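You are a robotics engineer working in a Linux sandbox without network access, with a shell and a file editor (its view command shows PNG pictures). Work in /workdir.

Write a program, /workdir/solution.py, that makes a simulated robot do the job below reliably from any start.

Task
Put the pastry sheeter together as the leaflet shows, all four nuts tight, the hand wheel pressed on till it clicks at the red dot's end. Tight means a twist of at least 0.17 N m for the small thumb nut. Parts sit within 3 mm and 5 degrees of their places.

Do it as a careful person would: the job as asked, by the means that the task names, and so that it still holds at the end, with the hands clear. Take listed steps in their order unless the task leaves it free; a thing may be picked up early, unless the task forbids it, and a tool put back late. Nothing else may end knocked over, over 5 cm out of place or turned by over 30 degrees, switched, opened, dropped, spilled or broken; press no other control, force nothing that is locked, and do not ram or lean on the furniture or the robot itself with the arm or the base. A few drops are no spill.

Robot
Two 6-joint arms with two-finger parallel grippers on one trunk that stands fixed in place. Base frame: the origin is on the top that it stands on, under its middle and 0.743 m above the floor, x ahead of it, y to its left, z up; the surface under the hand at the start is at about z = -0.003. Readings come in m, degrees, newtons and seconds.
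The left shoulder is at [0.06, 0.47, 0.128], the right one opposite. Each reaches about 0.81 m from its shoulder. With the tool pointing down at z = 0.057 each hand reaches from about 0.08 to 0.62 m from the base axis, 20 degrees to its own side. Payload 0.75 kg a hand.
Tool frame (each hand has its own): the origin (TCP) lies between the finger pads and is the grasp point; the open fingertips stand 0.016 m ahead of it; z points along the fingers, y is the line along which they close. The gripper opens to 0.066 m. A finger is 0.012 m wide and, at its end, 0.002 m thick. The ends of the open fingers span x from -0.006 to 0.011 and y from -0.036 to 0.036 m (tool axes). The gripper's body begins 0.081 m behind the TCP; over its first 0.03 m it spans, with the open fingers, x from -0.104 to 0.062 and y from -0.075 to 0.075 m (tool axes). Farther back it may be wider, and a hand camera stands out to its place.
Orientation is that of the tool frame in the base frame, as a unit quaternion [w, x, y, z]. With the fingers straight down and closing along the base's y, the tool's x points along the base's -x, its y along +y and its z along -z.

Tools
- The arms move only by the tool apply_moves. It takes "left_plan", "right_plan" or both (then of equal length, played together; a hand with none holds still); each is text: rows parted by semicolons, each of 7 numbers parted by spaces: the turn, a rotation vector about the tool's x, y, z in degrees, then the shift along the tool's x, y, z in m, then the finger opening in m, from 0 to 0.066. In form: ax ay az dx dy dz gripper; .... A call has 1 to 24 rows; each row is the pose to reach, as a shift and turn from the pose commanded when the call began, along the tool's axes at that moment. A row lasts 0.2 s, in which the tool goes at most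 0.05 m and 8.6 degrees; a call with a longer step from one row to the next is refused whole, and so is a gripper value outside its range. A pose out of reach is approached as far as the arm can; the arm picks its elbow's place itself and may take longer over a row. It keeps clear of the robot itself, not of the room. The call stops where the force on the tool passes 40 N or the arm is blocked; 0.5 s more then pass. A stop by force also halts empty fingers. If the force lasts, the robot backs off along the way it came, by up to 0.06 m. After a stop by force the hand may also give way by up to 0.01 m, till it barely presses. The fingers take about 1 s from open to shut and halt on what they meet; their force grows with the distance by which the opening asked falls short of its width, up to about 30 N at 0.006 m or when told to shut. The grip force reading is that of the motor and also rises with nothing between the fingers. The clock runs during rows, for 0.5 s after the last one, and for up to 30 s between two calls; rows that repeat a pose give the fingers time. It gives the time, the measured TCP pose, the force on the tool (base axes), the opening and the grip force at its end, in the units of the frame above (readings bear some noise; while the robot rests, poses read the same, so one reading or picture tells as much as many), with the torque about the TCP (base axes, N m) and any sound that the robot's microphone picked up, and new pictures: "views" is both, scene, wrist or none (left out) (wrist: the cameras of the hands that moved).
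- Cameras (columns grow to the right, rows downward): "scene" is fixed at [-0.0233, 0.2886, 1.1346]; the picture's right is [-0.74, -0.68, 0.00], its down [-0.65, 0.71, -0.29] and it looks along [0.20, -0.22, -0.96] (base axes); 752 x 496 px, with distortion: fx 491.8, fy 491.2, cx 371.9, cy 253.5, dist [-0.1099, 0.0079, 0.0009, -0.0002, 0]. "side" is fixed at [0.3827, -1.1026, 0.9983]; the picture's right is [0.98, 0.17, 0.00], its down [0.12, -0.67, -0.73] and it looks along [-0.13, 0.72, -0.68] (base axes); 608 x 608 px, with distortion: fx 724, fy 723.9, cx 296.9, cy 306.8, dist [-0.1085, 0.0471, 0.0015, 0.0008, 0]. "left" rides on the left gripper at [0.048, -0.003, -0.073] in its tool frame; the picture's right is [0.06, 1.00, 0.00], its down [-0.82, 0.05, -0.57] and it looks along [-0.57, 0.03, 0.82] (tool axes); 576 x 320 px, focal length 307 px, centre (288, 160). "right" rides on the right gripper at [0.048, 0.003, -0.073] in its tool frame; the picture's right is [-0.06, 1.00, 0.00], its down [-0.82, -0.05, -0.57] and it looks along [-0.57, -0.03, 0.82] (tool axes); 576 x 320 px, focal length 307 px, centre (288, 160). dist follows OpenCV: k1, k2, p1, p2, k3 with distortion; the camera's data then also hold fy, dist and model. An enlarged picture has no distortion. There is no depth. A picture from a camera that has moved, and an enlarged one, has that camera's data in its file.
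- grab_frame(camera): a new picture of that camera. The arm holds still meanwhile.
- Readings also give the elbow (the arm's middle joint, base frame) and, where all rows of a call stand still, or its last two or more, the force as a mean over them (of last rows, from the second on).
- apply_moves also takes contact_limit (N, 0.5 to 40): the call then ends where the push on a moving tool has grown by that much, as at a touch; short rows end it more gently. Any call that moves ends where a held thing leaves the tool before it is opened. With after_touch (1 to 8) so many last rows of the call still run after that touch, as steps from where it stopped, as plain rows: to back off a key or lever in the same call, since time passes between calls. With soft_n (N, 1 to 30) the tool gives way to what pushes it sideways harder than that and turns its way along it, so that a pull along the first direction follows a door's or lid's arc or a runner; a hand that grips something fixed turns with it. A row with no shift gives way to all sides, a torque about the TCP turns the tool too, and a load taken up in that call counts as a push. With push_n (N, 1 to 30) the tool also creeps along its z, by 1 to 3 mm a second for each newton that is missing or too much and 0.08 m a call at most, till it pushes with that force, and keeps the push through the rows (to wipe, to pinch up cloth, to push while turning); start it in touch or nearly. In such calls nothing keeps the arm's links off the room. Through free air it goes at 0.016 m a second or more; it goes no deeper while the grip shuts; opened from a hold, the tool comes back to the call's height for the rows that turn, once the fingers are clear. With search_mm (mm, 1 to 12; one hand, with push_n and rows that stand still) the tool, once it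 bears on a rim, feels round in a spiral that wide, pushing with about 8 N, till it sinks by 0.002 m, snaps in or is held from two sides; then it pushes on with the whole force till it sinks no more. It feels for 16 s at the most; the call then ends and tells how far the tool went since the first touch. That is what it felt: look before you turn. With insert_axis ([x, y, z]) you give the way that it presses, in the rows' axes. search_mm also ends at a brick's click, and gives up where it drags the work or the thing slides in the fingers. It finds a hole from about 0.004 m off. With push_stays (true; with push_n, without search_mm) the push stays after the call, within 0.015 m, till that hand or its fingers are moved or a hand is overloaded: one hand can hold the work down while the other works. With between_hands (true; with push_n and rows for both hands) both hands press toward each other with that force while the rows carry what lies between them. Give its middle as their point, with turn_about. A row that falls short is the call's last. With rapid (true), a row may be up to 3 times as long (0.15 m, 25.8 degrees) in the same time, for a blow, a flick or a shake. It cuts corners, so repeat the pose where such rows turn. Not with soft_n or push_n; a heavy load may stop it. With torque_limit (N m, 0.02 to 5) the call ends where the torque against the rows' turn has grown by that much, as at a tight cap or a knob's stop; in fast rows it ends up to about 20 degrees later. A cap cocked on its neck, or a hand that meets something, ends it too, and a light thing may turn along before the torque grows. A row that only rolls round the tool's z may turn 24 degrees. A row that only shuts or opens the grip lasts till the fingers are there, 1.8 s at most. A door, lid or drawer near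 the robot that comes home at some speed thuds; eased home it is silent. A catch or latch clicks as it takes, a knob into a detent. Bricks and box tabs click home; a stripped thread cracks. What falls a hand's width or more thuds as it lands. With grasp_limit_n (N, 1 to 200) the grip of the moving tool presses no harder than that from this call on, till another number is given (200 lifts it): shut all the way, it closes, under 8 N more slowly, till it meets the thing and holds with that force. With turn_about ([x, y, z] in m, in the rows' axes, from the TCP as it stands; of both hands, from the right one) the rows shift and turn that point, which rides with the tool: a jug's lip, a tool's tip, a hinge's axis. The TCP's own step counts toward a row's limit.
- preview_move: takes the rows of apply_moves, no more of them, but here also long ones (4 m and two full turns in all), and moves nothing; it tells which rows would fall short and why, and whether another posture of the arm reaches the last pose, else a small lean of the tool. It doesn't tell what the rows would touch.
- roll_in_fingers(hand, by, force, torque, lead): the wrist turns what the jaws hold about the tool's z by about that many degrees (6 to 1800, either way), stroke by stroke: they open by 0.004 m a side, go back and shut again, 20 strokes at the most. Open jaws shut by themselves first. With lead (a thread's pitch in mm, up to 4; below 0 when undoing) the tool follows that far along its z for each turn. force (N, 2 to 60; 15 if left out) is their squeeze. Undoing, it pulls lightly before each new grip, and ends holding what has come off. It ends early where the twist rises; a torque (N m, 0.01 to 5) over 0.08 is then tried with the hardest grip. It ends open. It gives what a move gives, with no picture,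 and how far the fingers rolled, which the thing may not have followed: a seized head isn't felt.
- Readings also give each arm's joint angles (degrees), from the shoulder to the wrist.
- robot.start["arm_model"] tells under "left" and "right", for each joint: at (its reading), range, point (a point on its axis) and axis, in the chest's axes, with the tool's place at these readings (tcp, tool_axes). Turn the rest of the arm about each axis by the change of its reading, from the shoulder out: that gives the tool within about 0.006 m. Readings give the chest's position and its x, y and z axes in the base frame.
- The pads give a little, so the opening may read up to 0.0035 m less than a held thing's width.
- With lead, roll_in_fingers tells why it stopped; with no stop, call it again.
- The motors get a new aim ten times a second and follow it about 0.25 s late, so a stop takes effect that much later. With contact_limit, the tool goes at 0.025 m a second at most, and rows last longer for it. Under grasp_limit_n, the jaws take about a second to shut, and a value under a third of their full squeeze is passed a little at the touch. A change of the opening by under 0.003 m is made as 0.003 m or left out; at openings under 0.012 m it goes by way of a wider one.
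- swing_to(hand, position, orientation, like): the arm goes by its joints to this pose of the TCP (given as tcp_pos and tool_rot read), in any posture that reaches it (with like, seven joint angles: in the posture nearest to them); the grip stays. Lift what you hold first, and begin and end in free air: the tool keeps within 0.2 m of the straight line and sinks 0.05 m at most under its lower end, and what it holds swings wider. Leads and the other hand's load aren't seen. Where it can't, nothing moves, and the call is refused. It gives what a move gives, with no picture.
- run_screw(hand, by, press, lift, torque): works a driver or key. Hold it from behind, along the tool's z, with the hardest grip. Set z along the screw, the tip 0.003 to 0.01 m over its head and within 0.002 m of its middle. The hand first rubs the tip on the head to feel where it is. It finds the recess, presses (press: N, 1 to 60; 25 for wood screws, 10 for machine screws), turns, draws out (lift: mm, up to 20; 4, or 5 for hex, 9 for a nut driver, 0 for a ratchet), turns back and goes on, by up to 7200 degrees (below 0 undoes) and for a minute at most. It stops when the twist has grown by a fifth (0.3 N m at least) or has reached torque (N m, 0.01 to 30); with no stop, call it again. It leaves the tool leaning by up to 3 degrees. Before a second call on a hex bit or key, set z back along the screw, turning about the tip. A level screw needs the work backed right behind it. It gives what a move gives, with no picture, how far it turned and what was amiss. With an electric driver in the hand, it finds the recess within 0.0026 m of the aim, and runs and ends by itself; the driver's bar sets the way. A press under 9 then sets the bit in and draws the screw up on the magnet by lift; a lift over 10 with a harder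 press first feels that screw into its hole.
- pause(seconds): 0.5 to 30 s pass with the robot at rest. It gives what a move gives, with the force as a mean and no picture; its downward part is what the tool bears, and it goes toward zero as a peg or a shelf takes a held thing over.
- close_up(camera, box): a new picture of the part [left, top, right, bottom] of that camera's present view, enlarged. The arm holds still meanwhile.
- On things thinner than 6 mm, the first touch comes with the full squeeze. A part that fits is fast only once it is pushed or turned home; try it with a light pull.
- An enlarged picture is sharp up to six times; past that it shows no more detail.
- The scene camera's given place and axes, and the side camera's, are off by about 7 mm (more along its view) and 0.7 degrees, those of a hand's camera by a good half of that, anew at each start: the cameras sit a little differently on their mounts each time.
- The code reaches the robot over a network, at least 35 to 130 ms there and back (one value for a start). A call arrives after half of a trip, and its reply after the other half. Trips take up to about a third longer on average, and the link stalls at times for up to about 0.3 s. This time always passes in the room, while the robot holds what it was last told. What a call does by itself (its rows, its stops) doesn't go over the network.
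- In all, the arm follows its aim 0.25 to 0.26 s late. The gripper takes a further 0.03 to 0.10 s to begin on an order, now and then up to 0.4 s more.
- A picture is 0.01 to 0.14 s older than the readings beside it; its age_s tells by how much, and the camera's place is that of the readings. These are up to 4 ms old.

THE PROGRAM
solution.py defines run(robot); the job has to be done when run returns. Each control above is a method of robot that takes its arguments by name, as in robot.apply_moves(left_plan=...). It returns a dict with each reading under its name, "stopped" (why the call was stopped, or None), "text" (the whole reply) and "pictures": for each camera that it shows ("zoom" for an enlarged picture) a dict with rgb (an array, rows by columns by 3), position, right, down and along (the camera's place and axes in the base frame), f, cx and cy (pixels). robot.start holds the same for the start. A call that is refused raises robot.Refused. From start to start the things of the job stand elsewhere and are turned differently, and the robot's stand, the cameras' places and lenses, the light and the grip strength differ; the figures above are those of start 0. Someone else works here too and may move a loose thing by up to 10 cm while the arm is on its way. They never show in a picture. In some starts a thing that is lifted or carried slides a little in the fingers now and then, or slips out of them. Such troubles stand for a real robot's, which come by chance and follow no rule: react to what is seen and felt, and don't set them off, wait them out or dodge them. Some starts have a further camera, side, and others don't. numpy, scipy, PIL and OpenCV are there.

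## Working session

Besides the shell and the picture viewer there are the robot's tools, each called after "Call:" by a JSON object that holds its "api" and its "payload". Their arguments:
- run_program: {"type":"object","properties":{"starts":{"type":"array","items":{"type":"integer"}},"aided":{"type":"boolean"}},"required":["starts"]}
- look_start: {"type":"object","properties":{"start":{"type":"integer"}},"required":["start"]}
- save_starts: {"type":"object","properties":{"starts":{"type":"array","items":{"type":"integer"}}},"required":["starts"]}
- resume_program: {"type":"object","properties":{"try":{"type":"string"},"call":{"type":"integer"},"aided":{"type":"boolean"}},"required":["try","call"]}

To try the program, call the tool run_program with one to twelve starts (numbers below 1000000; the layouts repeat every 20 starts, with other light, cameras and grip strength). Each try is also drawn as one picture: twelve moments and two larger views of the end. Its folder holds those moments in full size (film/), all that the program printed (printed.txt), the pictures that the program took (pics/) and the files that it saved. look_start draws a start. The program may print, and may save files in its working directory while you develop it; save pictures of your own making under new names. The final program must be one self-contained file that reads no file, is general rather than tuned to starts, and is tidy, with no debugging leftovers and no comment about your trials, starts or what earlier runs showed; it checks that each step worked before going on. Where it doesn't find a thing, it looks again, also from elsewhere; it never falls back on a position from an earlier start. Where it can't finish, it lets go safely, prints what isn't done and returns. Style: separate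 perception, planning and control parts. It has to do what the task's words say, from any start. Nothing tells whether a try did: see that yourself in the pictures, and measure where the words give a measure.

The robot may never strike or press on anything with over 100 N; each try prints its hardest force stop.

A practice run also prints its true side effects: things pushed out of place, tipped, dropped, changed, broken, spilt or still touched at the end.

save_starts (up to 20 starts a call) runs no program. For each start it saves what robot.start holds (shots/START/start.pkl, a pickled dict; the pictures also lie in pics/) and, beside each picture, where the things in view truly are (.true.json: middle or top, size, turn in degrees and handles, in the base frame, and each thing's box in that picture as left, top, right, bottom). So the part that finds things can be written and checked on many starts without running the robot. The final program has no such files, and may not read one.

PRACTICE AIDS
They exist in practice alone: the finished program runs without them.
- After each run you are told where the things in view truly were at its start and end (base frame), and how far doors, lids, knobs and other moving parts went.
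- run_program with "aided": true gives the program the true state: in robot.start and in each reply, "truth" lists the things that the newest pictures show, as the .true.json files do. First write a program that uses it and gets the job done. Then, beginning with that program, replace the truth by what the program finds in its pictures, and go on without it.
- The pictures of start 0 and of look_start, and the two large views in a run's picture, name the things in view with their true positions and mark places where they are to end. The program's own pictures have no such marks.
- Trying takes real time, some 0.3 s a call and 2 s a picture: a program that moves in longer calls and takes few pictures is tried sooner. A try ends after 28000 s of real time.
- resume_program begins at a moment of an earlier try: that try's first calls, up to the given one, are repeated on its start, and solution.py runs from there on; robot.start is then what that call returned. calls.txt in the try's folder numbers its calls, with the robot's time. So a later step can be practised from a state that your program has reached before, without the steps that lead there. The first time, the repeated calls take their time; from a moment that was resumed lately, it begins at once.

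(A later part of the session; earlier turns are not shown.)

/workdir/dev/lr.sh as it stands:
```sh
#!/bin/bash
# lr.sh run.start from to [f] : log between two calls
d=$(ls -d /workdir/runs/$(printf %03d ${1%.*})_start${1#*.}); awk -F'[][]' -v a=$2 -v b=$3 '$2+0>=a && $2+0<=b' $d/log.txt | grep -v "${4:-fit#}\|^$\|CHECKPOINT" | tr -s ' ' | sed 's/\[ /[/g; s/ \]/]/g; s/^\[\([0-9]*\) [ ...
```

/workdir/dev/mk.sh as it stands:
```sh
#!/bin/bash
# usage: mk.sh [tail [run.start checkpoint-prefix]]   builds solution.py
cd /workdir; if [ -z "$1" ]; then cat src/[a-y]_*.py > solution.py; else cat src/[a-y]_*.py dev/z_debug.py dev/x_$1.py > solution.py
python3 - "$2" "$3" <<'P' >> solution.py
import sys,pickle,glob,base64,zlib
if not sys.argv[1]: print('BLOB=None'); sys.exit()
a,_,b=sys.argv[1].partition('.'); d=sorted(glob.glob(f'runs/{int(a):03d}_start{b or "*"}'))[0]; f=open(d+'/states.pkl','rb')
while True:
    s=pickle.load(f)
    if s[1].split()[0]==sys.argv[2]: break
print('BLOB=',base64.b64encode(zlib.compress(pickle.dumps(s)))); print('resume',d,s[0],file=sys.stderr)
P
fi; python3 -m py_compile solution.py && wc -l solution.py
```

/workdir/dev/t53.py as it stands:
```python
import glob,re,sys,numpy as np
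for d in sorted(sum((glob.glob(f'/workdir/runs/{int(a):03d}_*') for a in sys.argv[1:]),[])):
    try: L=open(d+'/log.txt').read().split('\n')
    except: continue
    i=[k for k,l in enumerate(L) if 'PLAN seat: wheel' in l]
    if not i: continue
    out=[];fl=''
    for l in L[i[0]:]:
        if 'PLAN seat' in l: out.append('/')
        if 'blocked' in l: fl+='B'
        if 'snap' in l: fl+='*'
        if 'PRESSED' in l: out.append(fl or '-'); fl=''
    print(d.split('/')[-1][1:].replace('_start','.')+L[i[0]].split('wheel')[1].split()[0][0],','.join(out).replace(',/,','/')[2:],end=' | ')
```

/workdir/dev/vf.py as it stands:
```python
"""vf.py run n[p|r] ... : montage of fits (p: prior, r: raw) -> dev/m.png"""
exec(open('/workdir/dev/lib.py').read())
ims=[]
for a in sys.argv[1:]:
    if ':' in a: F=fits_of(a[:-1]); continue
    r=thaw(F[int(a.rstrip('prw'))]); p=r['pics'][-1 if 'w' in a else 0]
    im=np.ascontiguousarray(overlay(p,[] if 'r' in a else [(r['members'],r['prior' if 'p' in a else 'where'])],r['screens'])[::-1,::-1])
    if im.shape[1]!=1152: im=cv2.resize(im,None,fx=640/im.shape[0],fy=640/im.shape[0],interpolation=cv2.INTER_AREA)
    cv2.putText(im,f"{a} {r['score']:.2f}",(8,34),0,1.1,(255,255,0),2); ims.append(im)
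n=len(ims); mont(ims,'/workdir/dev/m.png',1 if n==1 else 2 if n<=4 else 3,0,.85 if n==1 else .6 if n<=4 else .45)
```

```bash
cd /workdir && python3 dev/unused.py; dev/mk.sh go; df -h /workdir | tail -1; free -g | head -2
```

```text
def run
128 13
3396 solution.py
/dev/vda        252G   17G   65G  21% /
               total        used        free      shared  buff/cache   available
Mem:               3           0           3           0           0           3
```

Call:
{"api": "run_program", "payload": {"starts": [103,86,108,109,111,93,94,81,99,82], "aided": true}}

```text
start 103: the program ran to its end; ended at 2835 s after 1748 calls; force stops 1, the hardest at 40 N; side effects: none; picture: runs/064_start103/film.png
truly, at the start (base frame, m): sheeter frame middle [0.384, 0.044, 0.063], turned 167.0 degrees; flour pan middle [0.47, 0.451, 0.0], turned 83.0 degrees; brass bearing middle [0.32, -0.214, 0.003], turned 20.0 degrees; brass bearing middle [0.316, -0.275, 0.003], turned -168.0 degrees; blue gap block middle [0.501, -0.421, 0.014], turned -37.0 degrees; blue gap block middle [0.273, -0.465, 0.014], turned 132.0 degrees; black bearing middle [0.591, -0.341, 0.006], turned 112.0 degrees; black bearing middle [0.118, -0.096, 0.006], turned -169.0 degrees; steel drive roller middle [0.222, 0.355, 0.019], turned 160.0 degrees; white upper roller middle [0.295, 0.339, 0.019], turned 160.0 degrees; clamp bar middle [0.361, -0.144, -0.001], turned 104.0 degrees; feed board middle [0.472, 0.244, 0.02], turned -128.0 degrees; clamp bar middle [0.46, -0.22, -0.001], turned -49.0 degrees; feed board middle [0.601, 0.451, 0.02], turned -140.0 degrees; finger guard middle [0.198, 0.088, 0.019], turned -109.0 degrees; small thumb nut middle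 [0.37, -0.232, 0.002], turned 96.0 degrees
truly, at the end (base frame, m): sheeter frame middle [0.384, 0.044, 0.063], turned 167.0 degrees; flour pan middle [0.385, 0.045, 0.015], turned 168.0 degrees; brass bearing middle [0.474, 0.024, 0.035], turned 167.0 degrees; brass bearing middle [0.295, 0.064, 0.035], turned -12.0 degrees; blue gap block middle [0.295, 0.064, 0.066], turned -12.0 degrees; blue gap block middle [0.474, 0.024, 0.066], turned -13.0 degrees; black bearing middle [0.295, 0.064, 0.1], turned 167.0 degrees; black bearing middle [0.474, 0.024, 0.1], turned 167.0 degrees; steel drive roller middle [0.375, 0.046, 0.044], turned 78.0 degrees; white upper roller middle [0.384, 0.044, 0.086], turned -102.0 degrees; clamp bar middle [0.473, 0.025, 0.119], turned 167.0 degrees; feed board middle [0.373, -0.007, 0.035], turned -13.0 degrees; clamp bar middle [0.295, 0.065, 0.119], turned -13.0 degrees; feed board middle [0.396, 0.095, 0.035], turned 167.0 degrees; finger guard middle [0.392, 0.076, 0.094], turned -13.0 degrees; small thumb nut middle [0.301, 0.092, 0.134], turned -56.0 degrees
The sheeter is put together.

start 86: the program ran to its end; ended at 2862 s after 1697 calls; force stops 0; side effects: none; picture: runs/064_start86/film.png
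truly, at the start (base frame, m): sheeter frame middle [0.335, 0.066, 0.062], turned -13.0 degrees; flour pan middle [0.457, 0.235, 0.006], turned -89.0 degrees; brass bearing middle [0.155, -0.316, 0.008], turned 6.0 degrees; brass bearing middle [0.384, -0.455, 0.008], turned 41.0 degrees; blue gap block middle [0.416, -0.156, 0.018], turned -5.0 degrees; blue gap block middle [0.309, -0.121, 0.018], turned 87.0 degrees; black bearing middle [0.246, -0.061, 0.011], turned 146.0 degrees; black bearing middle [0.312, -0.205, 0.011], turned -70.0 degrees; steel drive roller middle [0.247, 0.351, 0.023], turned 161.0 degrees; white upper roller middle [0.312, 0.338, 0.023], turned 161.0 degrees; clamp bar middle [0.065, -0.146, 0.004], turned -35.0 degrees; feed board middle [0.58, 0.238, 0.024], turned -49.0 degrees; clamp bar middle [0.154, -0.187, 0.004], turned -136.0 degrees; feed board middle [0.541, 0.408, 0.024], turned -31.0 degrees; finger guard middle [0.173, 0.052, 0.022], turned -98.0 degrees; small thumb nut middle [0.261, -0.208, 0.007], turned -63.0 degrees
truly, at the end (base frame, m): sheeter frame middle [0.334, 0.067, 0.062], turned -13.0 degrees; flour pan middle [0.334, 0.066, 0.019], turned 166.0 degrees; brass bearing middle [0.253, 0.086, 0.037], turned 167.0 degrees; brass bearing middle [0.413, 0.048, 0.037], turned 166.0 degrees; blue gap block middle [0.414, 0.047, 0.065], turned 166.0 degrees; blue gap block middle [0.253, 0.086, 0.065], turned -13.0 degrees; black bearing middle [0.413, 0.048, 0.095], turned 166.0 degrees; black bearing middle [0.254, 0.086, 0.095], turned -13.0 degrees; steel drive roller middle [0.342, 0.065, 0.045], turned -104.0 degrees; white upper roller middle [0.333, 0.067, 0.083], turned 76.0 degrees; clamp bar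 middle [0.413, 0.048, 0.112], turned -13.0 degrees; feed board middle [0.323, 0.022, 0.037], turned -13.0 degrees; clamp bar middle [0.254, 0.086, 0.112], turned -14.0 degrees; feed board middle [0.344, 0.112, 0.037], turned 167.0 degrees; finger guard middle [0.327, 0.038, 0.09], turned 167.0 degrees; small thumb nut middle [0.408, 0.024, 0.125], turned 116.0 degrees
The sheeter is put together.

start 108: the program ran to its end; ended at 2433 s after 1512 calls; force stops 0; side effects: none; picture: runs/064_start108/film.png
truly, at the start (base frame, m): sheeter frame middle [0.371, -0.029, 0.063], turned -13.0 degrees; flour pan middle [0.373, 0.246, 0.003], turned -61.0 degrees; brass bearing middle [0.19, -0.52, 0.006], turned -58.0 degrees; brass bearing middle [0.394, -0.279, 0.006], turned -30.0 degrees; blue gap block middle [0.139, -0.157, 0.016], turned 169.0 degrees; blue gap block middle [0.024, -0.086, 0.016], turned 11.0 degrees; black bearing middle [0.249, -0.163, 0.009], turned -142.0 degrees; black bearing middle [0.426, -0.21, 0.009], turned -9.0 degrees; steel drive roller middle [0.155, 0.233, 0.021], turned 169.0 degrees; white upper roller middle [0.226, 0.23, 0.021], turned 169.0 degrees; clamp bar middle [0.288, -0.315, 0.001], turned -72.0 degrees; feed board middle [0.563, 0.269, 0.022], turned 36.0 degrees; clamp bar middle [0.484, -0.467, 0.001], turned 116.0 degrees; feed board middle [0.402, 0.427, 0.022], turned -56.0 degrees; finger guard middle [0.185, -0.035, 0.021], turned -93.0 degrees; small thumb nut middle [0.378, -0.212, 0.005], turned -100.0 degrees
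truly, at the end (base frame, m): sheeter frame middle [0.371, -0.029, 0.063], turned -13.0 degrees; flour pan middle [0.371, -0.03, 0.017], turned -13.0 degrees; brass bearing middle [0.285, -0.01, 0.036], turned -13.0 degrees; brass bearing middle [0.456, -0.05, 0.036], turned -13.0 degrees; blue gap block middle [0.456, -0.05, 0.066], turned 166.0 degrees; blue gap block middle [0.285, -0.009, 0.066], turned 167.0 degrees; black bearing middle [0.285, -0.009, 0.098], turned -13.0 degrees; black bearing middle [0.456, -0.05, 0.098], turned -15.0 degrees; steel drive roller middle [0.379, -0.032, 0.045], turned 77.0 degrees; white upper roller middle [0.37, -0.03, 0.085], turned -103.0 degrees; clamp bar middle [0.285, -0.01, 0.117], turned -14.0 degrees; feed board middle [0.36, -0.078, 0.037], turned -13.0 degrees; clamp bar middle [0.456, -0.05, 0.117], turned -13.0 degrees; feed board middle [0.382, 0.02, 0.037], turned 167.0 degrees; finger guard middle [0.364, -0.06, 0.093], turned -13.0 degrees; small thumb nut middle [0.462, -0.023, 0.13], turned -40.0 degrees
The sheeter is put together.

start 109: the program ran to its end; ended at 3965 s after 2434 calls; force stops 0; side effects: sh wheel is still touched; picture: runs/064_start109/film.png
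truly, at the start (base frame, m): sheeter frame middle [0.359, -0.01, 0.061], turned 7.0 degrees; flour pan middle [0.389, 0.402, -0.002], turned -65.0 degrees; brass bearing middle [0.266, -0.273, 0.001], turned -178.0 degrees; brass bearing middle [0.066, -0.159, 0.001], turned -79.0 degrees; blue gap block middle [0.334, -0.477, 0.012], turned 175.0 degrees; blue gap block middle [0.279, -0.359, 0.012], turned -23.0 degrees; black bearing middle [0.143, -0.095, 0.005], turned 149.0 degrees; black bearing middle [0.268, -0.158, 0.005], turned 150.0 degrees; steel drive roller middle [0.196, 0.267, 0.017], turned -142.0 degrees; white upper roller middle [0.247, 0.321, 0.017], turned -142.0 degrees; clamp bar middle [0.155, -0.223, -0.003], turned 52.0 degrees; feed board middle [0.484, 0.229, 0.018], turned -169.0 degrees; clamp bar middle [0.359, -0.181, -0.003], turned -59.0 degrees; feed board middle [0.534, 0.421, 0.018], turned 171.0 degrees; finger guard middle [0.183, 0.05, 0.017], turned -71.0 degrees; small thumb nut middle [0.439, -0.236, 0.0], turned -60.0 degrees
truly, at the end (base frame, m): sheeter frame middle [0.358, -0.01, 0.061], turned 8.0 degrees; flour pan middle [0.359, -0.01, 0.014], turned -172.0 degrees; brass bearing middle [0.45, 0.002, 0.034], turned -172.0 degrees; brass bearing middle [0.267, -0.023, 0.034], turned 8.0 degrees; blue gap block middle [0.267, -0.023, 0.064], turned -172.0 degrees; blue gap block middle [0.45, 0.002, 0.064], turned -172.0 degrees; black bearing middle [0.449, 0.002, 0.099], turned -173.0 degrees; black bearing middle [0.267, -0.023, 0.099], turned -172.0 degrees; steel drive roller middle [0.368, -0.009, 0.043], turned 98.0 degrees; white upper roller middle [0.358, -0.01, 0.085], turned -82.0 degrees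; clamp bar middle [0.45, 0.003, 0.118], turned -172.0 degrees; feed board middle [0.351, 0.042, 0.034], turned 8.0 degrees; clamp bar middle [0.268, -0.021, 0.118], turned -172.0 degrees; feed board middle [0.365, -0.062, 0.034], turned -172.0 degrees; finger guard middle [0.364, -0.043, 0.093], turned -173.0 degrees; small thumb nut middle [0.271, -0.05, 0.132], turned 90.0 degrees

start 111: the program ran to its end; ended at 2279 s after 1410 calls; force stops 0; side effects: none; picture: runs/064_start111/film.png
truly, at the start (base frame, m): sheeter frame middle [0.336, -0.028, 0.052], turned 171.0 degrees; flour pan middle [0.35, 0.391, -0.004], turned -19.0 degrees; brass bearing middle [0.235, -0.141, -0.001], turned 164.0 degrees; brass bearing middle [0.403, -0.179, -0.001], turned 147.0 degrees; blue gap block middle [0.12, -0.197, 0.009], turned 7.0 degrees; blue gap block middle [0.44, -0.341, 0.009], turned 55.0 degrees; black bearing middle [0.321, -0.33, 0.002], turned -158.0 degrees; black bearing middle [0.187, -0.154, 0.002], turned -170.0 degrees; steel drive roller middle [0.145, 0.286, 0.013], turned 177.0 degrees; white upper roller middle [0.21, 0.292, 0.013], turned 177.0 degrees; clamp bar middle [0.065, -0.083, -0.005], turned 25.0 degrees; feed board middle [0.359, 0.149, 0.014], turned -151.0 degrees; clamp bar middle [0.071, -0.256, -0.005], turned 104.0 degrees; feed board middle [0.482, 0.355, 0.014], turned 74.0 degrees; finger guard middle [0.166, 0.084, 0.013], turned -76.0 degrees; small thumb nut middle [0.318, -0.218, -0.002], turned 21.0 degrees
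truly, at the end (base frame, m): sheeter frame middle [0.336, -0.028, 0.052], turned 171.0 degrees; flour pan middle [0.336, -0.029, 0.01], turned 171.0 degrees; brass bearing middle [0.416, -0.04, 0.027], turned 171.0 degrees; brass bearing middle [0.256, -0.016, 0.027], turned 171.0 degrees; blue gap block middle [0.416, -0.04, 0.054], turned 171.0 degrees; blue gap block middle [0.256, -0.016, 0.054], turned 171.0 degrees; black bearing middle [0.256, -0.016, 0.084], turned -9.0 degrees; black bearing middle [0.416, -0.04, 0.084], turned 171.0 degrees; steel drive roller middle [0.328, -0.027, 0.035], turned 81.0 degrees; white upper roller middle [0.336, -0.028, 0.072], turned -99.0 degrees; clamp bar middle [0.415, -0.04, 0.101], turned -9.0 degrees; feed board middle [0.328, -0.074, 0.027], turned -9.0 degrees; clamp bar middle [0.256, -0.016, 0.101], turned -9.0 degrees; feed board middle [0.343, 0.017, 0.027], turned -9.0 degrees; finger guard middle [0.341, 0.001, 0.079], turned 171.0 degrees; small thumb nut middle [0.252, -0.04, 0.114], turned -84.0 degrees
The sheeter is put together.

start 93: the program ran to its end; ended at 3071 s after 2241 calls; force stops 0; side effects: sh nut3 is still touched; picture: runs/064_start93/film.png
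truly, at the start (base frame, m): sheeter frame middle [0.338, -0.029, 0.069], turned 9.0 degrees; flour pan middle [0.44, 0.35, 0.007], turned -138.0 degrees; brass bearing middle [0.116, 0.098, 0.01], turned -113.0 degrees; brass bearing middle [0.157, -0.251, 0.01], turned -158.0 degrees; blue gap block middle [0.053, -0.313, 0.021], turned -108.0 degrees; blue gap block middle [0.212, -0.199, 0.021], turned 89.0 degrees; black bearing middle [0.433, -0.469, 0.013], turned -124.0 degrees; black bearing middle [0.163, -0.315, 0.013], turned -111.0 degrees; steel drive roller middle [0.153, 0.262, 0.026], turned 164.0 degrees; white upper roller middle [0.226, 0.252, 0.026], turned 164.0 degrees; clamp bar middle [0.084, -0.055, 0.005], turned -179.0 degrees; feed board middle [0.471, 0.167, 0.027], turned 148.0 degrees; clamp bar middle [0.393, -0.239, 0.005], turned -150.0 degrees; feed board middle [0.615, 0.232, 0.027], turned -76.0 degrees; finger guard middle [0.169, -0.008, 0.025], turned -104.0 degrees; small thumb nut middle [0.219, -0.31, 0.009], turned -137.0 degrees
truly, at the end (base frame, m): sheeter frame middle [0.383, -0.037, 0.069], turned 30.0 degrees; flour pan middle [0.385, -0.038, 0.022], turned -150.0 degrees; brass bearing middle [0.462, 0.009, 0.042], turned 30.0 degrees; brass bearing middle [0.304, -0.083, 0.042], turned 30.0 degrees; blue gap block middle [0.304, -0.083, 0.072], turned -150.0 degrees; blue gap block middle [0.462, 0.009, 0.072], turned 30.0 degrees; black bearing middle [0.462, 0.009, 0.106], turned 30.0 degrees; black bearing middle [0.304, -0.083, 0.106], turned -150.0 degrees; steel drive roller middle [0.392, -0.033, 0.051], turned 120.0 degrees; white upper roller middle [0.382, -0.038, 0.093], turned -60.0 degrees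; clamp bar middle [0.304, -0.084, 0.126], turned -150.0 degrees; feed board middle [0.356, 0.008, 0.042], turned -150.0 degrees; clamp bar middle [0.462, 0.009, 0.126], turned -149.0 degrees; feed board middle [0.409, -0.082, 0.042], turned 30.0 degrees; finger guard middle [0.399, -0.066, 0.1], turned 30.0 degrees; small thumb nut middle [0.259, -0.221, 0.009], turned 14.0 degrees

start 94: the program ran to its end; ended at 3155 s after 1900 calls; force stops 0; side effects: none; picture: runs/064_start94/film.png
truly, at the start (base frame, m): sheeter frame middle [0.372, 0.023, 0.054], turned -7.0 degrees; flour pan middle [0.509, 0.231, -0.003], turned 118.0 degrees; brass bearing middle [0.156, -0.001, -0.001], turned 32.0 degrees; brass bearing middle [0.316, -0.451, -0.001], turned -83.0 degrees; blue gap block middle [0.153, -0.145, 0.01], turned 112.0 degrees; blue gap block middle [0.18, -0.071, 0.01], turned -79.0 degrees; black bearing middle [0.114, -0.204, 0.003], turned 86.0 degrees; black bearing middle [0.256, -0.397, 0.003], turned 46.0 degrees; steel drive roller middle [0.27, 0.314, 0.014], turned -178.0 degrees; white upper roller middle [0.336, 0.326, 0.014], turned -178.0 degrees; clamp bar middle [0.299, -0.151, -0.004], turned 51.0 degrees; feed board middle [0.649, 0.183, 0.015], turned -99.0 degrees; clamp bar middle [0.5, -0.41, -0.004], turned -103.0 degrees; feed board middle [0.576, 0.395, 0.015], turned -96.0 degrees; finger guard middle [0.221, 0.079, 0.014], turned -89.0 degrees; small thumb nut middle [0.395, -0.156, -0.001], turned 170.0 degrees
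truly, at the end (base frame, m): sheeter frame middle [0.342, 0.015, 0.054], turned -17.0 degrees; flour pan middle [0.342, 0.014, 0.011], turned -17.0 degrees; brass bearing middle [0.421, -0.009, 0.029], turned -17.0 degrees; brass bearing middle [0.262, 0.039, 0.029], turned -17.0 degrees; blue gap block middle [0.262, 0.039, 0.056], turned 163.0 degrees; blue gap block middle [0.421, -0.009, 0.056], turned 163.0 degrees; black bearing middle [0.263, 0.039, 0.087], turned 163.0 degrees; black bearing middle [0.421, -0.009, 0.087], turned -17.0 degrees; steel drive roller middle [0.35, 0.013, 0.037], turned -107.0 degrees; white upper roller middle [0.342, 0.015, 0.075], turned -107.0 degrees; clamp bar middle [0.263, 0.04, 0.105], turned 163.0 degrees; feed board middle [0.356, 0.06, 0.029], turned -17.0 degrees; clamp bar middle [0.42, -0.008, 0.105], turned -17.0 degrees; feed board middle [0.329, -0.03, 0.029], turned 163.0 degrees; finger guard middle [0.334, -0.014, 0.082], turned -17.0 degrees; small thumb nut middle [0.27, 0.064, 0.117], turned 158.0 degrees
The sheeter is put together.

start 81: the program ran to its end; ended at 2611 s after 1493 calls; force stops 0; side effects: none; picture: runs/064_start81/film.png
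truly, at the start (base frame, m): sheeter frame middle [0.367, 0.045, 0.055], turned -95.0 degrees; flour pan middle [0.399, 0.253, -0.003], turned -116.0 degrees; brass bearing middle [0.109, -0.15, -0.001], turned 117.0 degrees; brass bearing middle [0.311, -0.362, -0.001], turned 164.0 degrees; blue gap block middle [0.253, -0.225, 0.01], turned 7.0 degrees; blue gap block middle [0.356, -0.101, 0.01], turned -111.0 degrees; black bearing middle [0.447, -0.291, 0.002], turned -157.0 degrees; black bearing middle [0.456, -0.138, 0.002], turned -164.0 degrees; steel drive roller middle [0.178, 0.279, 0.014], turned 25.0 degrees; white upper roller middle [0.238, 0.318, 0.014], turned -155.0 degrees; clamp bar middle [0.387, -0.442, -0.005], turned 156.0 degrees; feed board middle [0.578, 0.25, 0.015], turned 103.0 degrees; clamp bar middle [0.485, -0.055, -0.005], turned 154.0 degrees; feed board middle [0.59, 0.414, 0.015], turned -18.0 degrees; finger guard middle [0.194, -0.032, 0.014], turned -103.0 degrees; small thumb nut middle [0.448, -0.208, -0.002], turned -105.0 degrees
truly, at the end (base frame, m): sheeter frame middle [0.367, 0.045, 0.055], turned -95.0 degrees; flour pan middle [0.368, 0.045, 0.011], turned 85.0 degrees; blue gap block middle [0.36, -0.039, 0.058], turned 85.0 degrees; blue gap block middle [0.374, 0.131, 0.058], turned -95.0 degrees; black bearing middle [0.375, 0.131, 0.089], turned 85.0 degrees; steel drive roller middle [0.366, 0.037, 0.038], turned -5.0 degrees; white upper roller middle [0.367, 0.046, 0.077], turned -5.0 degrees; clamp bar middle [0.36, -0.04, 0.107], turned -95.0 degrees; feed board middle [0.318, 0.049, 0.029], turned 85.0 degrees; clamp bar middle [0.374, 0.13, 0.107], turned 85.0 degrees; feed board middle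 [0.415, 0.041, 0.029], turned -95.0 degrees; finger guard middle [0.336, 0.048, 0.084], turned 85.0 degrees; small thumb nut middle [0.4, 0.128, 0.121], turned -63.0 degrees; small thumb nut middle [0.348, 0.132, 0.121], turned -106.0 degrees; small thumb nut middle [0.333, -0.037, 0.121], turned -174.0 degrees; small thumb nut middle [0.385, -0.042, 0.121], turned 110.0 degrees
The sheeter is put together.

start 99: the program ran to its end; ended at 2404 s after 1518 calls; force stops 0; side effects: none; picture: runs/064_start99/film.png
truly, at the start (base frame, m): sheeter frame middle [0.355, -0.035, 0.06], turned -5.0 degrees; flour pan middle [0.673, 0.363, 0.006], turned -131.0 degrees; brass bearing middle [0.41, -0.251, 0.008], turned 94.0 degrees; brass bearing middle [0.38, -0.18, 0.008], turned 63.0 degrees; blue gap block middle [0.119, -0.114, 0.018], turned -179.0 degrees; blue gap block middle [0.159, 0.045, 0.018], turned 169.0 degrees; black bearing middle [0.21, -0.287, 0.011], turned 155.0 degrees; black bearing middle [0.139, -0.042, 0.011], turned 147.0 degrees; steel drive roller middle [0.348, 0.2, 0.022], turned -33.0 degrees; white upper roller middle [0.407, 0.174, 0.022], turned -33.0 degrees; clamp bar middle [0.402, -0.363, 0.004], turned -3.0 degrees; feed board middle [0.559, 0.194, 0.023], turned -72.0 degrees; clamp bar middle [0.469, -0.189, 0.004], turned 165.0 degrees; feed board middle [0.451, 0.381, 0.023], turned -32.0 degrees; finger guard middle [0.224, 0.022, 0.022], turned -97.0 degrees; small thumb nut middle [0.313, -0.213, 0.007], turned 71.0 degrees
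truly, at the end (base frame, m): sheeter frame middle [0.347, -0.037, 0.06], turned -7.0 degrees; flour pan middle [0.348, -0.036, 0.019], turned -7.0 degrees; brass bearing middle [0.426, -0.047, 0.036], turned 172.0 degrees; brass bearing middle [0.267, -0.026, 0.036], turned 173.0 degrees; blue gap block middle [0.267, -0.026, 0.063], turned 173.0 degrees; blue gap block middle [0.426, -0.047, 0.063], turned 172.0 degrees; black bearing middle [0.267, -0.026, 0.093], turned 172.0 degrees; black bearing middle [0.426, -0.047, 0.093], turned -7.0 degrees; steel drive roller middle [0.355, -0.038, 0.044], turned -98.0 degrees; white upper roller middle [0.348, -0.036, 0.081], turned -98.0 degrees; clamp bar middle [0.268, -0.026, 0.11], turned -8.0 degrees; feed board middle [0.341, -0.082, 0.036], turned 173.0 degrees; clamp bar middle [0.426, -0.046, 0.11], turned -8.0 degrees; feed board middle [0.352, 0.009, 0.036], turned 173.0 degrees; finger guard middle [0.344, -0.065, 0.088], turned -7.0 degrees; small thumb nut middle [0.422, -0.071, 0.122], turned 65.0 degrees
The sheeter is put together.

start 82: the program ran to its end; ended at 3091 s after 2162 calls; force stops 0; side effects: none; picture: runs/064_start82/film.png
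truly, at the start (base frame, m): sheeter frame middle [0.231, 0.03, 0.057], turned -90.0 degrees; flour pan middle [-0.048, 0.152, 0.003], turned -37.0 degrees; brass bearing middle [0.026, -0.091, 0.005], turned 126.0 degrees; brass bearing middle [0.354, -0.073, 0.005], turned -93.0 degrees; blue gap block middle [0.006, -0.174, 0.015], turned 25.0 degrees; blue gap block middle [0.109, -0.092, 0.015], turned 44.0 degrees; black bearing middle [0.337, -0.127, 0.008], turned -75.0 degrees; black bearing middle [0.367, -0.303, 0.008], turned -124.0 degrees; steel drive roller middle [0.16, 0.262, 0.019], turned -8.0 degrees; white upper roller middle [0.224, 0.262, 0.019], turned -8.0 degrees; clamp bar middle [0.178, -0.123, 0.002], turned -61.0 degrees; feed board middle [0.4, 0.254, 0.02], turned -2.0 degrees; clamp bar middle [0.226, -0.253, 0.002], turned -49.0 degrees; feed board middle [0.448, 0.424, 0.02], turned -3.0 degrees; finger guard middle [0.121, 0.051, 0.019], turned -92.0 degrees; small thumb nut middle [0.224, -0.187, 0.004], turned 40.0 degrees
truly, at the end (base frame, m): sheeter frame middle [0.231, 0.031, 0.057], turned -90.0 degrees; flour pan middle [0.232, 0.03, 0.016], turned -89.0 degrees; brass bearing middle [0.23, 0.111, 0.033], turned -90.0 degrees; brass bearing middle [0.231, -0.048, 0.033], turned -90.0 degrees; blue gap block middle [0.231, 0.111, 0.063], turned -90.0 degrees; blue gap block middle [0.231, -0.048, 0.061], turned 90.0 degrees; black bearing middle [0.231, -0.048, 0.09], turned 90.0 degrees; black bearing middle [0.231, 0.11, 0.093], turned 90.0 degrees; steel drive roller middle [0.231, 0.022, 0.044], turned 7.0 degrees; white upper roller middle [0.231, 0.03, 0.08], turned 176.0 degrees; clamp bar middle [0.231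, 0.11, 0.108], turned 89.0 degrees; feed board middle [0.186, 0.032, 0.033], turned 90.0 degrees; clamp bar middle [0.231, -0.048, 0.106], turned 90.0 degrees; feed board middle [0.276, 0.032, 0.033], turned -90.0 degrees; finger guard middle [0.202, 0.032, 0.084], turned -90.0 degrees; small thumb nut middle [0.255, 0.111, 0.119], turned -47.0 degrees
Not done: a nut is not fast; a nut does not sit right.
```

```bash
cd /workdir; python3 dev/t53.py 64; echo; for s in 103 86 108 109 111 93 94 81 99 82; do echo "== $s"; grep -E "SETBACK|CRASH" runs/064_start$s/log.txt | cut -c1-110 | tr '\n' ';'; echo; done
```

```text
64.103l -,* | 64.108r -,* | 64.109l -,-,B//,-,B//,-,B/-,B/-,B/-,B//,-,B | 64.111r -,B,* | 64.81r -,* | 64.82r -,* | 64.86r -,B* | 64.94r -,B/-,B/-,B,B,B,B/-,* | 64.99r -,-/-,* | 
== 103
[423 561s] SETBACK the blue block has slipped out of the fingers;[825 1066s] SETBACK the bar is not where it was;[1435 2274s] SETBACK the nut has slipped out of the fingers;
== 86
[217 352s] SETBACK the brass bearing is not where it was;
== 108
[678 838s] SETBACK the board is not where it was;
== 109
[830 1071s] SETBACK the bar has slipped out of the fingers;[859 1115s] SETBACK the bar has slipped out of the fingers;[1145 1612s] SETBACK the nut has slipped out of the fingers;[1718 2791s] SETBACK the wheel does not go into its place;[1774 2868s] SETBACK the wheel does not go into its place;[1862 3023s] SETBACK the wheel does not go into its place;[1918 3108s] SETBACK the wheel does not go into its place;[2014 3275s] SETBACK the wheel does not go into its place;[2098 3378s] SETBACK the wheel does not go into its place;[2194 3546s] SETBACK the wheel does not go into its place;[2287 3713s] SETBACK the wheel does not go into its place;[2343 3795s] SETBACK the wheel does not go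 into its place;[2434 3965s] SETBACK the wheel does not go into its place;[2434 3965s] CRASH Traceback (most recent call last):;
== 111

== 93
[531 713s] SETBACK the white roller has slipped out of the fingers;[1210 1799s] SETBACK the fingers find no nut on the stud;[1397 2072s] SETBACK the nut does not go into its place;[1492 2164s] SETBACK the nut does not go into its place;[1730 2482s] SETBACK the nut does not go into its place;[1843 2590s] SETBACK the nut does not go into its place;[1943 2738s] SETBACK there is no free way for the arm;[1943 2738s] SETBACK there is no free way for the arm;[2088 2913s] SETBACK the nut does not go into its place;[2131 2965s] SETBACK the nut does not go into its place;[2241 3071s] SETBACK the nut does not go into its place;[2241 3071s] CRASH Traceback (most recent call last):;
== 94
[1552 2669s] SETBACK the wheel does not go into its place;[1619 2752s] SETBACK the wheel does not go into its place;[1815 3032s] SETBACK the wheel does not go into its place;
== 81

== 99
[1450 2322s] SETBACK the wheel does not go into its place;
== 82
[344 469s] SETBACK the hand does not get to the pan;[483 652s] SETBACK the brass bearing has slipped out of the fingers;[689 838s] SETBACK the steel roller does not go into its place;[1600 2295s] SETBACK the nut does not go into its place;[1628 2336s] SETBACK the nut does not go into its place;[1834 2707s] SETBACK the nut does not go into its place;
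```

```bash
cd /workdir; dev/lr.sh 64.109 1665 1780 | grep -v "fit#" | cut -c1-190 | head -70
```

```text
1667 z=58 err [.2 0 -.3 -1.6 -1.6 2.2] F [3 -4 0] slip [-1 2 -3.1] 
1670 z=50 err [-2.1 .5 .3 -.3 -1.5 3] F [5 -4 1] slip [-1.5 1.4 -2.7] 
1673 z=50 err [-.6 .3 -.2 -1.3 -1.6 -.1] F [-4 3 2] slip [-1.9 1.1 -2.1] 
1676 z=50 err [.2 0 -.1 1.7 .4 2.8] F [-3 3 0] slip [-2.1 1.3 -2.4] 
1681 PRESSED left -3N clicks 0 F [-3 2 -1]
1686 z=50 err [.2 .3 -.9 .9 -.9 -3.5] F [-5 2 0] slip [-2.5 .2 -.5] 
1689 z=50 err [1.1 -.2 .5 1 3 -2.3] F [5 -5 -2] slip [-2.6 .1 -.5] 
1692 z=50 err [-1.3 .4 .4 1.2 1.7 -.7] F [-4 2 -2] slip [-2.9 .2 -.4] 
1697 PRESSED left 4N clicks 0 F [4 -2 2]
1702 z=50 err [.8 0 .2 1.4 1.9 -1] F [2 -2 -1] slip [-1.1 2.5 -4.7] 
1705 z=50 err [.3 -.2 .1 1.8 .4 -.9] F [4 -3 0] slip [-.8 2.5 -4.8] 
1713 > apply_moves stopped in row 2 (left hand): the arm was blocked; the commanded pose is now the measured one [38 42 0 63 31 52 -149] [41 25 0 68 10 67 -26]
1715 PRESSED left -2N clicks 0 F [-3 2 -2]
1718 SETBACK the wheel does not go into its place
1728 PLAN seat: wheel left lean 34 drop 3 span 0 at [.13 0 .05] 9.6s
1735 WATCH from [100 -176 226]
1740 z=80 err [.1 .3 -.2 -2 8.1 -3.8] F [-4 3 0] slip [1.8 1.1 -9.3] 
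1743 z=80 err [-1.3 -.4 .1 -11.7 -.5 8.5] F [0 0 0] slip [1.7 -1.2 -5.1] 
1746 z=80 err [-0 .1 -.1 -1.4 14.8 -5.2] F [-2 2 0] slip [1.6 -.8 -5.9] 
1749 z=58 err [-.2 -.4 -.4 -4.1 .6 4.5] F [-4 3 5] slip [1.5 -.6 -6.2] 
1752 z=58 err [-.5 -.3 -.4 -4.5 -1.5 4.8] F [-1 -1 3] slip [1.5 -.6 -6.4] 
1755 z=58 err [-.3 -.3 -.7 -3.8 -1.6 3.4] F [-4 0 7] slip [1.5 -.5 -6.6] 
1758 z=50 err [-.8 -.4 -.3 -.2 -3 12.5] F [0 -2 4] slip [1.5 -.6 -6.5] 
1761 z=50 err [-.8 -.7 -.4 -.1 -3.1 11.9] F [-1 -3 4] slip [1.5 -.6 -6.4] 
1764 z=50 err [-1 -1 -.8 .1 -3.7 9.9] F [-4 0 12] slip [1.4 -.6 -6.4] 
1767 z=50 err [-2.4 -.8 -.4 -2.1 -5.7 9] F [-6 0 9] slip [1.5 -.4 -6.5] 
1770 z=50 err [-.7 -.5 -.8 -2.7 -4 6.8] F [-2 -1 10] slip [1.5 -.2 -6.9] 
1773 z=50 err [-.6 -.2 -.5 -3.5 -4.2 6.6] F [0 -4 9] slip [1.5 -.2 -7.1] 
1774 SETBACK the wheel does not go into its place
```

```bash
cd /workdir && dev/lr.sh 64.94 1490 1900 | grep -v "fit#" | cut -c1-170 | head -90; dev/lr.sh 64.99 1395 1520 | grep -v "fit#" | cut -c1-170
```

```text
1490 PLAN pick up: wheel right lean 5 drop 0 span 0 at [.32 -.27 .02] 1.0s
1505 PICKED wheel w=9.9/11.8 off [0 2.9 0 -.5 0 -2.6]
1505 PLAN seat: wheel right lean 45 drop 3 span 0 at [.12 0 .04] .8s
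1510 WATCH from [29 148 221]
1515 z=72 err [-.3 .1 .3 -.7 .1 .1] F [7 4 -2] slip [.6 1.4 -4.8] 
1518 z=53 err [-.5 .3 -0 -.3 -.4 -1.1] F [1 0 1] slip [.5 1.4 -4.6] 
1521 z=45 err [-.4 .1 -.1 .6 -.4 -1.3] F [5 4 -1] slip [.4 1.4 -4.6] 
1524 z=45 err [.8 -.2 -.1 -2.1 -.3 -1.5] F [3 2 -2] slip [.4 .2 -3.5] 
1527 z=45 err [-.1 -.1 0 1 .4 -.2] F [-4 -3 0] slip [.4 .3 -3.6] 
1531 PRESSED right 2N clicks 0 F [2 1 -1]
1536 z=45 err [-.4 -.3 -.5 2.4 -.7 -1.5] F [8 4 -1] slip [.4 .3 -3.7] 
1539 z=45 err [.7 -.4 -.8 1.9 -.2 -.3] F [5 4 -3] slip [.7 -.1 -3.5] 
1547 > apply_moves stopped in row 2 (right hand): the arm was blocked; the commanded pose is now the measured one [39 24 0 73 10 65 -29] [35 44 0 67 49 49 -166]
1549 PRESSED right 1N clicks 0 F [2 2 -3]
1552 SETBACK the wheel does not go into its place
1562 PLAN seat: wheel right lean 47 drop 3 span 0 at [.12 0 .04] 1.1s
1569 WATCH from [152 221 173]
1574 z=72 err [.2 -.5 1 -.1 2 2.2] F [-7 -4 1] slip [1.7 -1 -5.7] 
1577 z=72 err [.6 0 .4 -1.3 .1 -.7] F [6 4 -1] slip [1.8 -.6 -5.9] 
1580 z=53 err [-.1 -.5 .7 -2.7 3.2 4.7] F [-1 0 3] slip [1.8 -.6 -5.9] 
1583 z=53 err [-.2 -.4 .5 -3 1.3 1.3] F [5 5 0] slip [1.7 -.5 -6] 
1586 z=45 err [.1 -.5 .4 -.3 2 4] F [-1 0 3] slip [1.7 -.5 -6] 
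1589 z=45 err [-.2 -.5 .3 -.4 1.6 3.7] F [-1 1 1] slip [1.6 -.5 -6.2] 
1592 z=45 err [1.5 -.3 -.2 -.6 3.2 3.1] F [2 1 2] slip [1.8 -1 -5.5] 
1598 PRESSED right 3N clicks 0 F [3 2 0]
1603 z=45 err [.5 .2 -.3 1.6 -1.3 -1.5] F [-3 -2 3] slip [12.4 -1 -7] 
1606 z=45 err [.4 .3 -0 1.6 -1 -1.5] F [-3 -3 1] slip [12.4 -1 -7.1] 
1614 > apply_moves stopped in row 2 (right hand): the arm was blocked; the commanded pose is now the measured one [23 41 0 53 35 78 -87] [34 53 0 50 44 68 -157]
1616 PRESSED right 1N clicks 0 F [1 1 -1]
1619 SETBACK the wheel does not go into its place
1628 PLAN take over: wheel left lean 35 drop 0 span 0 at [.24 -.1 .14] 3.1s
1649 PICKED wheel w=11.7/11.1 off [.3 1.1 -.1 -.4 -.1 .6]
1649 PLAN take over: wheel right lean 68 drop 0 span 0 at [.26 -.1 .14] 2.6s
1674 PICKED wheel w=1.6/11.1 off [1.2 -13.4 0 1.8 .3 -.4]
1674 PLAN take over: wheel left lean 41 drop 0 span 0 at [.25 -.11 .14] 3.7s
1690 PICKED wheel w=1.1/11.8 off [-0 -.1 .5 .1 .2 -.1]
1690 PLAN take over: wheel right lean 43 drop 0 span 0 at [.17 -.01 .14] 2.0s
1707 PICKED wheel w=1.6/11.1 off [.5 .9 -.2 -.4 .1 2.3]
1707 PLAN seat: wheel right lean 45 drop 3 span 0 at [.12 0 .04] 1.2s
1715 WATCH from [2 172 170]
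1720 z=72 err [.1 -.4 -.4 -0 .9 0] F [-4 -4 -1] slip [9.2 -5.4 3.3] 
1723 z=53 err [.5 0 -.2 -1.2 .4 .7] F [0 0 1] slip [9.3 -5.5 3.3] 
1726 z=45 err [.1 .1 -0 -.6 .3 .1] F [0 0 1] slip [9.2 -5.5 3.3] 
1730 PRESSED right 2N clicks 0 F [2 1 -1]
1735 z=45 err [1.8 1.3 -.2 4.7 -1.3 -.8] F [-4 -6 -2] slip [28.8 -13.1 12.5] 
1738 z=45 err [-.1 -.4 -.6 7 -2.3 -.2] F [-2 -4 -2] slip [28.3 -13 12] 
1741 z=45 err [.4 -.9 -.6 7 -2.5 -.1] F [9 6 -1] slip [28.2 -12.9 11.5] 
1749 > apply_moves stopped in row 2 (right hand): the arm was blocked (hand on something outside); the commanded pose is now the measured one [38 14 0 98 22 38 -40] [43 5
1751 PRESSED right 1N clicks 0 F [1 1 -1]
1756 z=45 err [-1.8 .1 -.4 8.8 -7.3 -3.7] F [-4 -5 -1] slip [29 -26.5 12.3] 
1759 z=45 err [-1.8 .3 -1.1 8.7 -5.6 -5.6] F [8 5 0] slip [27.8 -25.6 11.4] 
1762 z=45 err [-.3 -.4 -1.1 8.6 -6.5 -5.8] F [10 5 -1] slip [28.1 -25.7 11.1] 
1769 > apply_moves stopped in row 3 (right hand): the arm was blocked; the commanded pose is now the measured one [38 14 0 98 22 39 -41] [44 53 0 39 9 78 142]
1771 PRESSED right -3N clicks 0 F [-3 -2 -1]
1776 z=45 err [2.7 .3 1.5 1.8 -3.4 -1.8] F [-3 -5 0] slip [31.7 -28.4 9.6] 
1779 z=45 err [-2.5 -1.7 -1 3.1 -2.6 -.2] F [-5 -4 -1] slip [29.2 -26.2 5.8] 
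1782 z=45 err [.1 0 -0 2.3 -1.6 -.1] F [5 5 -1] slip [29.4 -26.3 5.5] 
1789 > apply_moves stopped in row 3 (right hand): the arm was blocked (hand on something outside); the commanded pose is now the measured one [38 14 0 98 22 39 -41] [44 5
1791 PRESSED right 1N clicks 0 F [1 -1 -1]
1796 z=45 err [-.2 .1 -.1 .6 -2.7 -4.6] F [-5 -5 -1] slip [29.7 -25.8 1.8] 
1799 z=45 err [.3 .6 .1 .3 -2.8 -3.5] F [-6 -4 -2] slip [29.9 -27.6 2.5] 
1802 z=45 err [0 .4 .3 .2 -2.4 -3.6] F [-5 -4 -2] slip [30 -27.7 2.6] 
1810 > apply_moves stopped in row 3 (right hand): the arm was blocked; the commanded pose is now the measured one [38 14 0 98 22 39 -41] [44 53 0 38 11 83 141]
1812 PRESSED right -3N clicks 0 F [-4 -4 -1]
1815 SETBACK the wheel does not go into its place
1825 PLAN take over: wheel left lean 61 drop 0 span 0 at [.16 0 .14] 1.7s
1846 PICKED wheel w=1.6/11.1 off [.9 -.7 -.2 .4 .2 -.6]
1846 PLAN seat: wheel left lean 45 drop 3 span 0 at [.12 0 .04] .8s
1852 WATCH from [17 -184 169]
1857 z=72 err [.2 -.5 0 .9 -.5 1] F [6 -3 -1] slip [-.7 1.4 -4.2] 
1860 z=53 err [.1 .8 -.5 -.6 -.6 .1] F [0 0 1] slip [-.8 1 -2.3] 
1863 z=45 err [-.1 -.2 0 -.8 -.6 1.4] F [6 -4 -2] slip [-.9 .9 -2.1] 
1866 z=45 err [.1 -.2 .1 0 1 1.1] F [-5 3 0] slip [-.9 .8 -2.2] 
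1869 z=45 err [-.2 -0 .1 .4 -.3 -0] F [-5 4 1] slip [-.9 .7 -2.2] 
1874 PRESSED left -2N clicks 0 F [-2 2 -2]
1879 z=45 err [.4 .1 .5 1.6 .8 -.9] F [7 -4 -2] slip [-1.2 .7 -2.5] 
1884 > apply_moves heard: snap
1886 PRESSED left -0N clicks 1 F [-0 1 -2]
1890 SEATED wheel [0 0 0 0 0 0] s=.63 ok=1 
1896 END []
1409 PICKED wheel w=9.7/11.4 off [-.3 .2 .3 -.6 -.2 .2]
1409 PLAN seat: wheel right lean 31 drop 3 span 0 at [.11 0 .04] .2s
1415 WATCH from [151 169 138]
1420 z=70 err [-.4 -.1 .4 1.7 -1 -1.2] F [6 4 0] slip [0 2.2 -4.7] 
1423 z=51 err [-.4 -.2 .2 .4 -.4 .9] F [6 4 -1] slip [-.1 2.3 -4.7] 
1426 z=43 err [.5 .4 -.6 -.7 .4 .6] F [7 4 -1] slip [-.1 1.4 -3.5] 
1430 PRESSED right -2N clicks 0 F [-3 -3 -0]
1435 z=43 err [-.2 -.2 -.1 1.4 .3 0] F [6 4 -1] slip [-0 1.9 -3.9] 
1447 PRESSED right 2N clicks 0 F [3 3 -1]
1450 SETBACK the wheel does not go into its place
1456 PLAN seat: wheel right lean 33 drop 3 span 0 at [.11 0 .04] .8s
1463 WATCH from [25 147 217]
1468 z=70 err [.5 -.2 -.1 -1.8 2.2 -.1] F [-7 -4 -1] slip [1.2 .4 -4.2] 
1471 z=70 err [.2 -.1 0 -1.7 1.3 .9] F [-6 -4 -1] slip [1.3 .6 -4.2] 
1474 z=51 err [.1 -.2 .3 .4 .2 1.1] F [3 2 0] slip [1.3 .6 -4] 
1477 z=43 err [-.2 .1 .3 -1.7 1.4 -1.1] F [7 3 0] slip [1.3 .7 -4] 
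1480 z=43 err [-.2 .1 .2 -.4 0 -1.3] F [4 2 -3] slip [1.2 .8 -4] 
1483 z=43 err [-.1 0 .3 -.1 .2 -1.5] F [5 4 -1] slip [1.2 .9 -4] 
1488 PRESSED right -2N clicks 0 F [-2 -0 1]
1493 z=43 err [-.2 -.2 -.5 1.1 -.1 -1.3] F [6 3 0] slip [1.3 .9 -4.1] 
1496 z=43 err [.2 .3 -.8 .6 .3 -.7] F [-4 -4 0] slip [1.4 0 -3.7] 
1503 > apply_moves heard: snap
1505 PRESSED right -6N clicks 1 F [-6 -2 -4]
1509 SEATED wheel [0 0 0 0 0 0] s=.61 ok=1 
1514 END []
```

```bash
cd /workdir; dev/lr.sh 64.99 1445 1456 | cut -c1-170; echo; dev/lr.sh 64.109 1714 1728 | cut -c1-170; echo; dev/lr.sh 64.94 1549 1562 | cut -c1-170; sed -n '1436,1448p' runs/064_start99/calls.txt | cut -c1-150
```

```text
1447 PRESSED right 2N clicks 0 F [3 3 -1]
1450 SETBACK the wheel does not go into its place
1456 PLAN seat: wheel right lean 33 drop 3 span 0 at [.11 0 .04] .8s

1715 PRESSED left -2N clicks 0 F [-3 2 -2]
1718 SETBACK the wheel does not go into its place
1728 PLAN seat: wheel left lean 34 drop 3 span 0 at [.13 0 .05] 9.6s

1549 PRESSED right 1N clicks 0 F [2 2 -3]
1552 SETBACK the wheel does not go into its place
1562 PLAN seat: wheel right lean 47 drop 3 span 0 at [.12 0 .04] 1.1s
1436 2306.8 s apply_moves
1437 2307.8 s apply_moves
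1438 2308.8 s apply_moves
1439 2309.7 s apply_moves
1440 2310.7 s apply_moves
1441 2311.6 s apply_moves
1442 2312.6 s apply_moves
1443 2313.6 s apply_moves
1444 2314.5 s apply_moves
1445 2315.5 s apply_moves
1446 2316.2 s apply_moves
1447 2317.4 s apply_moves
1448 2317.4 s grab_frame
```

```bash
cd /workdir && for a in 99:1449 109:1717 94:1551; do s=${a%:*}; c=${a#*:}; grep -E "^\[($((c-1))|$c) " runs/064_start$s/log.txt | cut -c1-150; echo; done; python3 dev/vf.py 64.99: 1434 1435 1448 1449 64.109: 1705 1717 64.94: 1539 1551
```

```text
[1448 2317s]    fit#1194 frame s=0.32/0.20 n=123 st=3.2 [ 0.46 -0.5   0.79 -3.8  -6.02 -1.93]
[1449 2317s]    fit#1195 wheel s=0.15/0.12 n=112 st=2.1 [-0.14 -0.42  0.59 -1.04 -0.17  0.8 ]
[1449 2317s]    fit#1196 wheel s=0.27/0.18 n=66 st=2.1 [ 0.13 -0.57 -0.28 -1.02 -0.48 -0.91]
[1449 2317s]    fit#1197 wheel s=0.71/0.87 n=75 st=4.0 [  2.57 -10.91   2.72   2.36  -0.66  -4.85]
[1449 2317s]    fit#1198 wheel s=0.36/0.38 n=121 st=2.8 [-0.36 -0.13  1.4  -0.15  0.84  1.91]
[1449 2317s]    fit#1199 wheel s=0.44/0.40 n=115 st=3.3 [ -0.26 -10.22   4.49   0.95  -2.48   1.94]
[1449 2317s]    fit#1200 wheel s=0.74/0.90 n=76 st=5.1 [ 3.81 -1.12 -1.52 -0.22 -0.54 -5.19]
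[1449 2317s]    fit#1201 wheel s=0.38/0.41 n=120 st=5.5 [-0.78  0.21  1.36 -0.18 -0.73  5.45]

[1716 2787s]    fit#1362 frame s=0.49/0.29 n=80 st=0.8 [ 0.11  0.36 -0.2  -0.93  0.59  0.3 ]
[1717 2787s]    fit#1363 wheel s=0.13/0.08 n=82 st=4.3 [ 0.02  0.77 -0.82  8.74  0.47  5.88]
[1717 2787s]    fit#1364 wheel s=0.24/0.20 n=59 st=3.0 [-0.09  0.75  0.03  1.14  0.17  0.97]
[1717 2787s]    fit#1365 wheel s=0.72/0.80 n=77 st=3.0 [ -0.34 -14.58   1.07   4.85  -0.67  -5.29]
[1717 2787s]    fit#1366 wheel s=0.55/0.56 n=76 st=3.4 [ 0.17  0.43 -0.33  3.94  5.85  0.6 ]
[1717 2787s]    fit#1367 wheel s=0.53/0.51 n=75 st=3.5 [  0.51 -13.85   0.52   8.23   4.64  -3.38]

[1550 2665s]    fit#1204 frame s=0.57/0.55 n=65 st=1.7 [-0.16  0.14 -0.11 -2.76 -3.    0.79]
[1551 2665s]    fit#1205 wheel s=0.19/0.16 n=91 st=6.6 [ 0.26 -0.65  1.19  4.29  3.86  3.49]
[1551 2665s]    fit#1206 wheel s=0.17/0.04 n=49 st=0.9 [ 0.05  0.09 -0.02 -0.29 -0.03 -0.66]
[1551 2665s]    fit#1207 wheel s=0.71/0.85 n=71 st=3.1 [  0.07 -15.    -0.36   5.33   0.03  -3.27]
[1551 2665s]    fit#1208 wheel s=0.51/0.55 n=78 st=10.2 [ -0.81   0.65   0.83   2.29 -10.04   2.29]
[1551 2665s]    fit#1209 wheel s=0.57/0.65 n=77 st=4.5 [ -0.83 -14.87   0.5    4.    -5.4    0.23]
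[1551 2665s]    fit#1210 wheel s=0.69/0.83 n=72 st=7.3 [ 0.1  -0.61 -1.05  2.79  0.76 -3.4 ]
[1551 2665s]    fit#1211 wheel s=0.49/0.55 n=77 st=9.5 [ -1.08   0.26   0.83   1.99 -10.33   0.66]
Traceback (most recent call last):
  File "/workdir/dev/vf.py", line 6, in <module>
    r=thaw(F[int(a.rstrip('prw'))]); p=r['pics'][-1 if 'w' in a else 0]
           ~^^^^^^^^^^^^^^^^^^^^^^
KeyError: 1434
```

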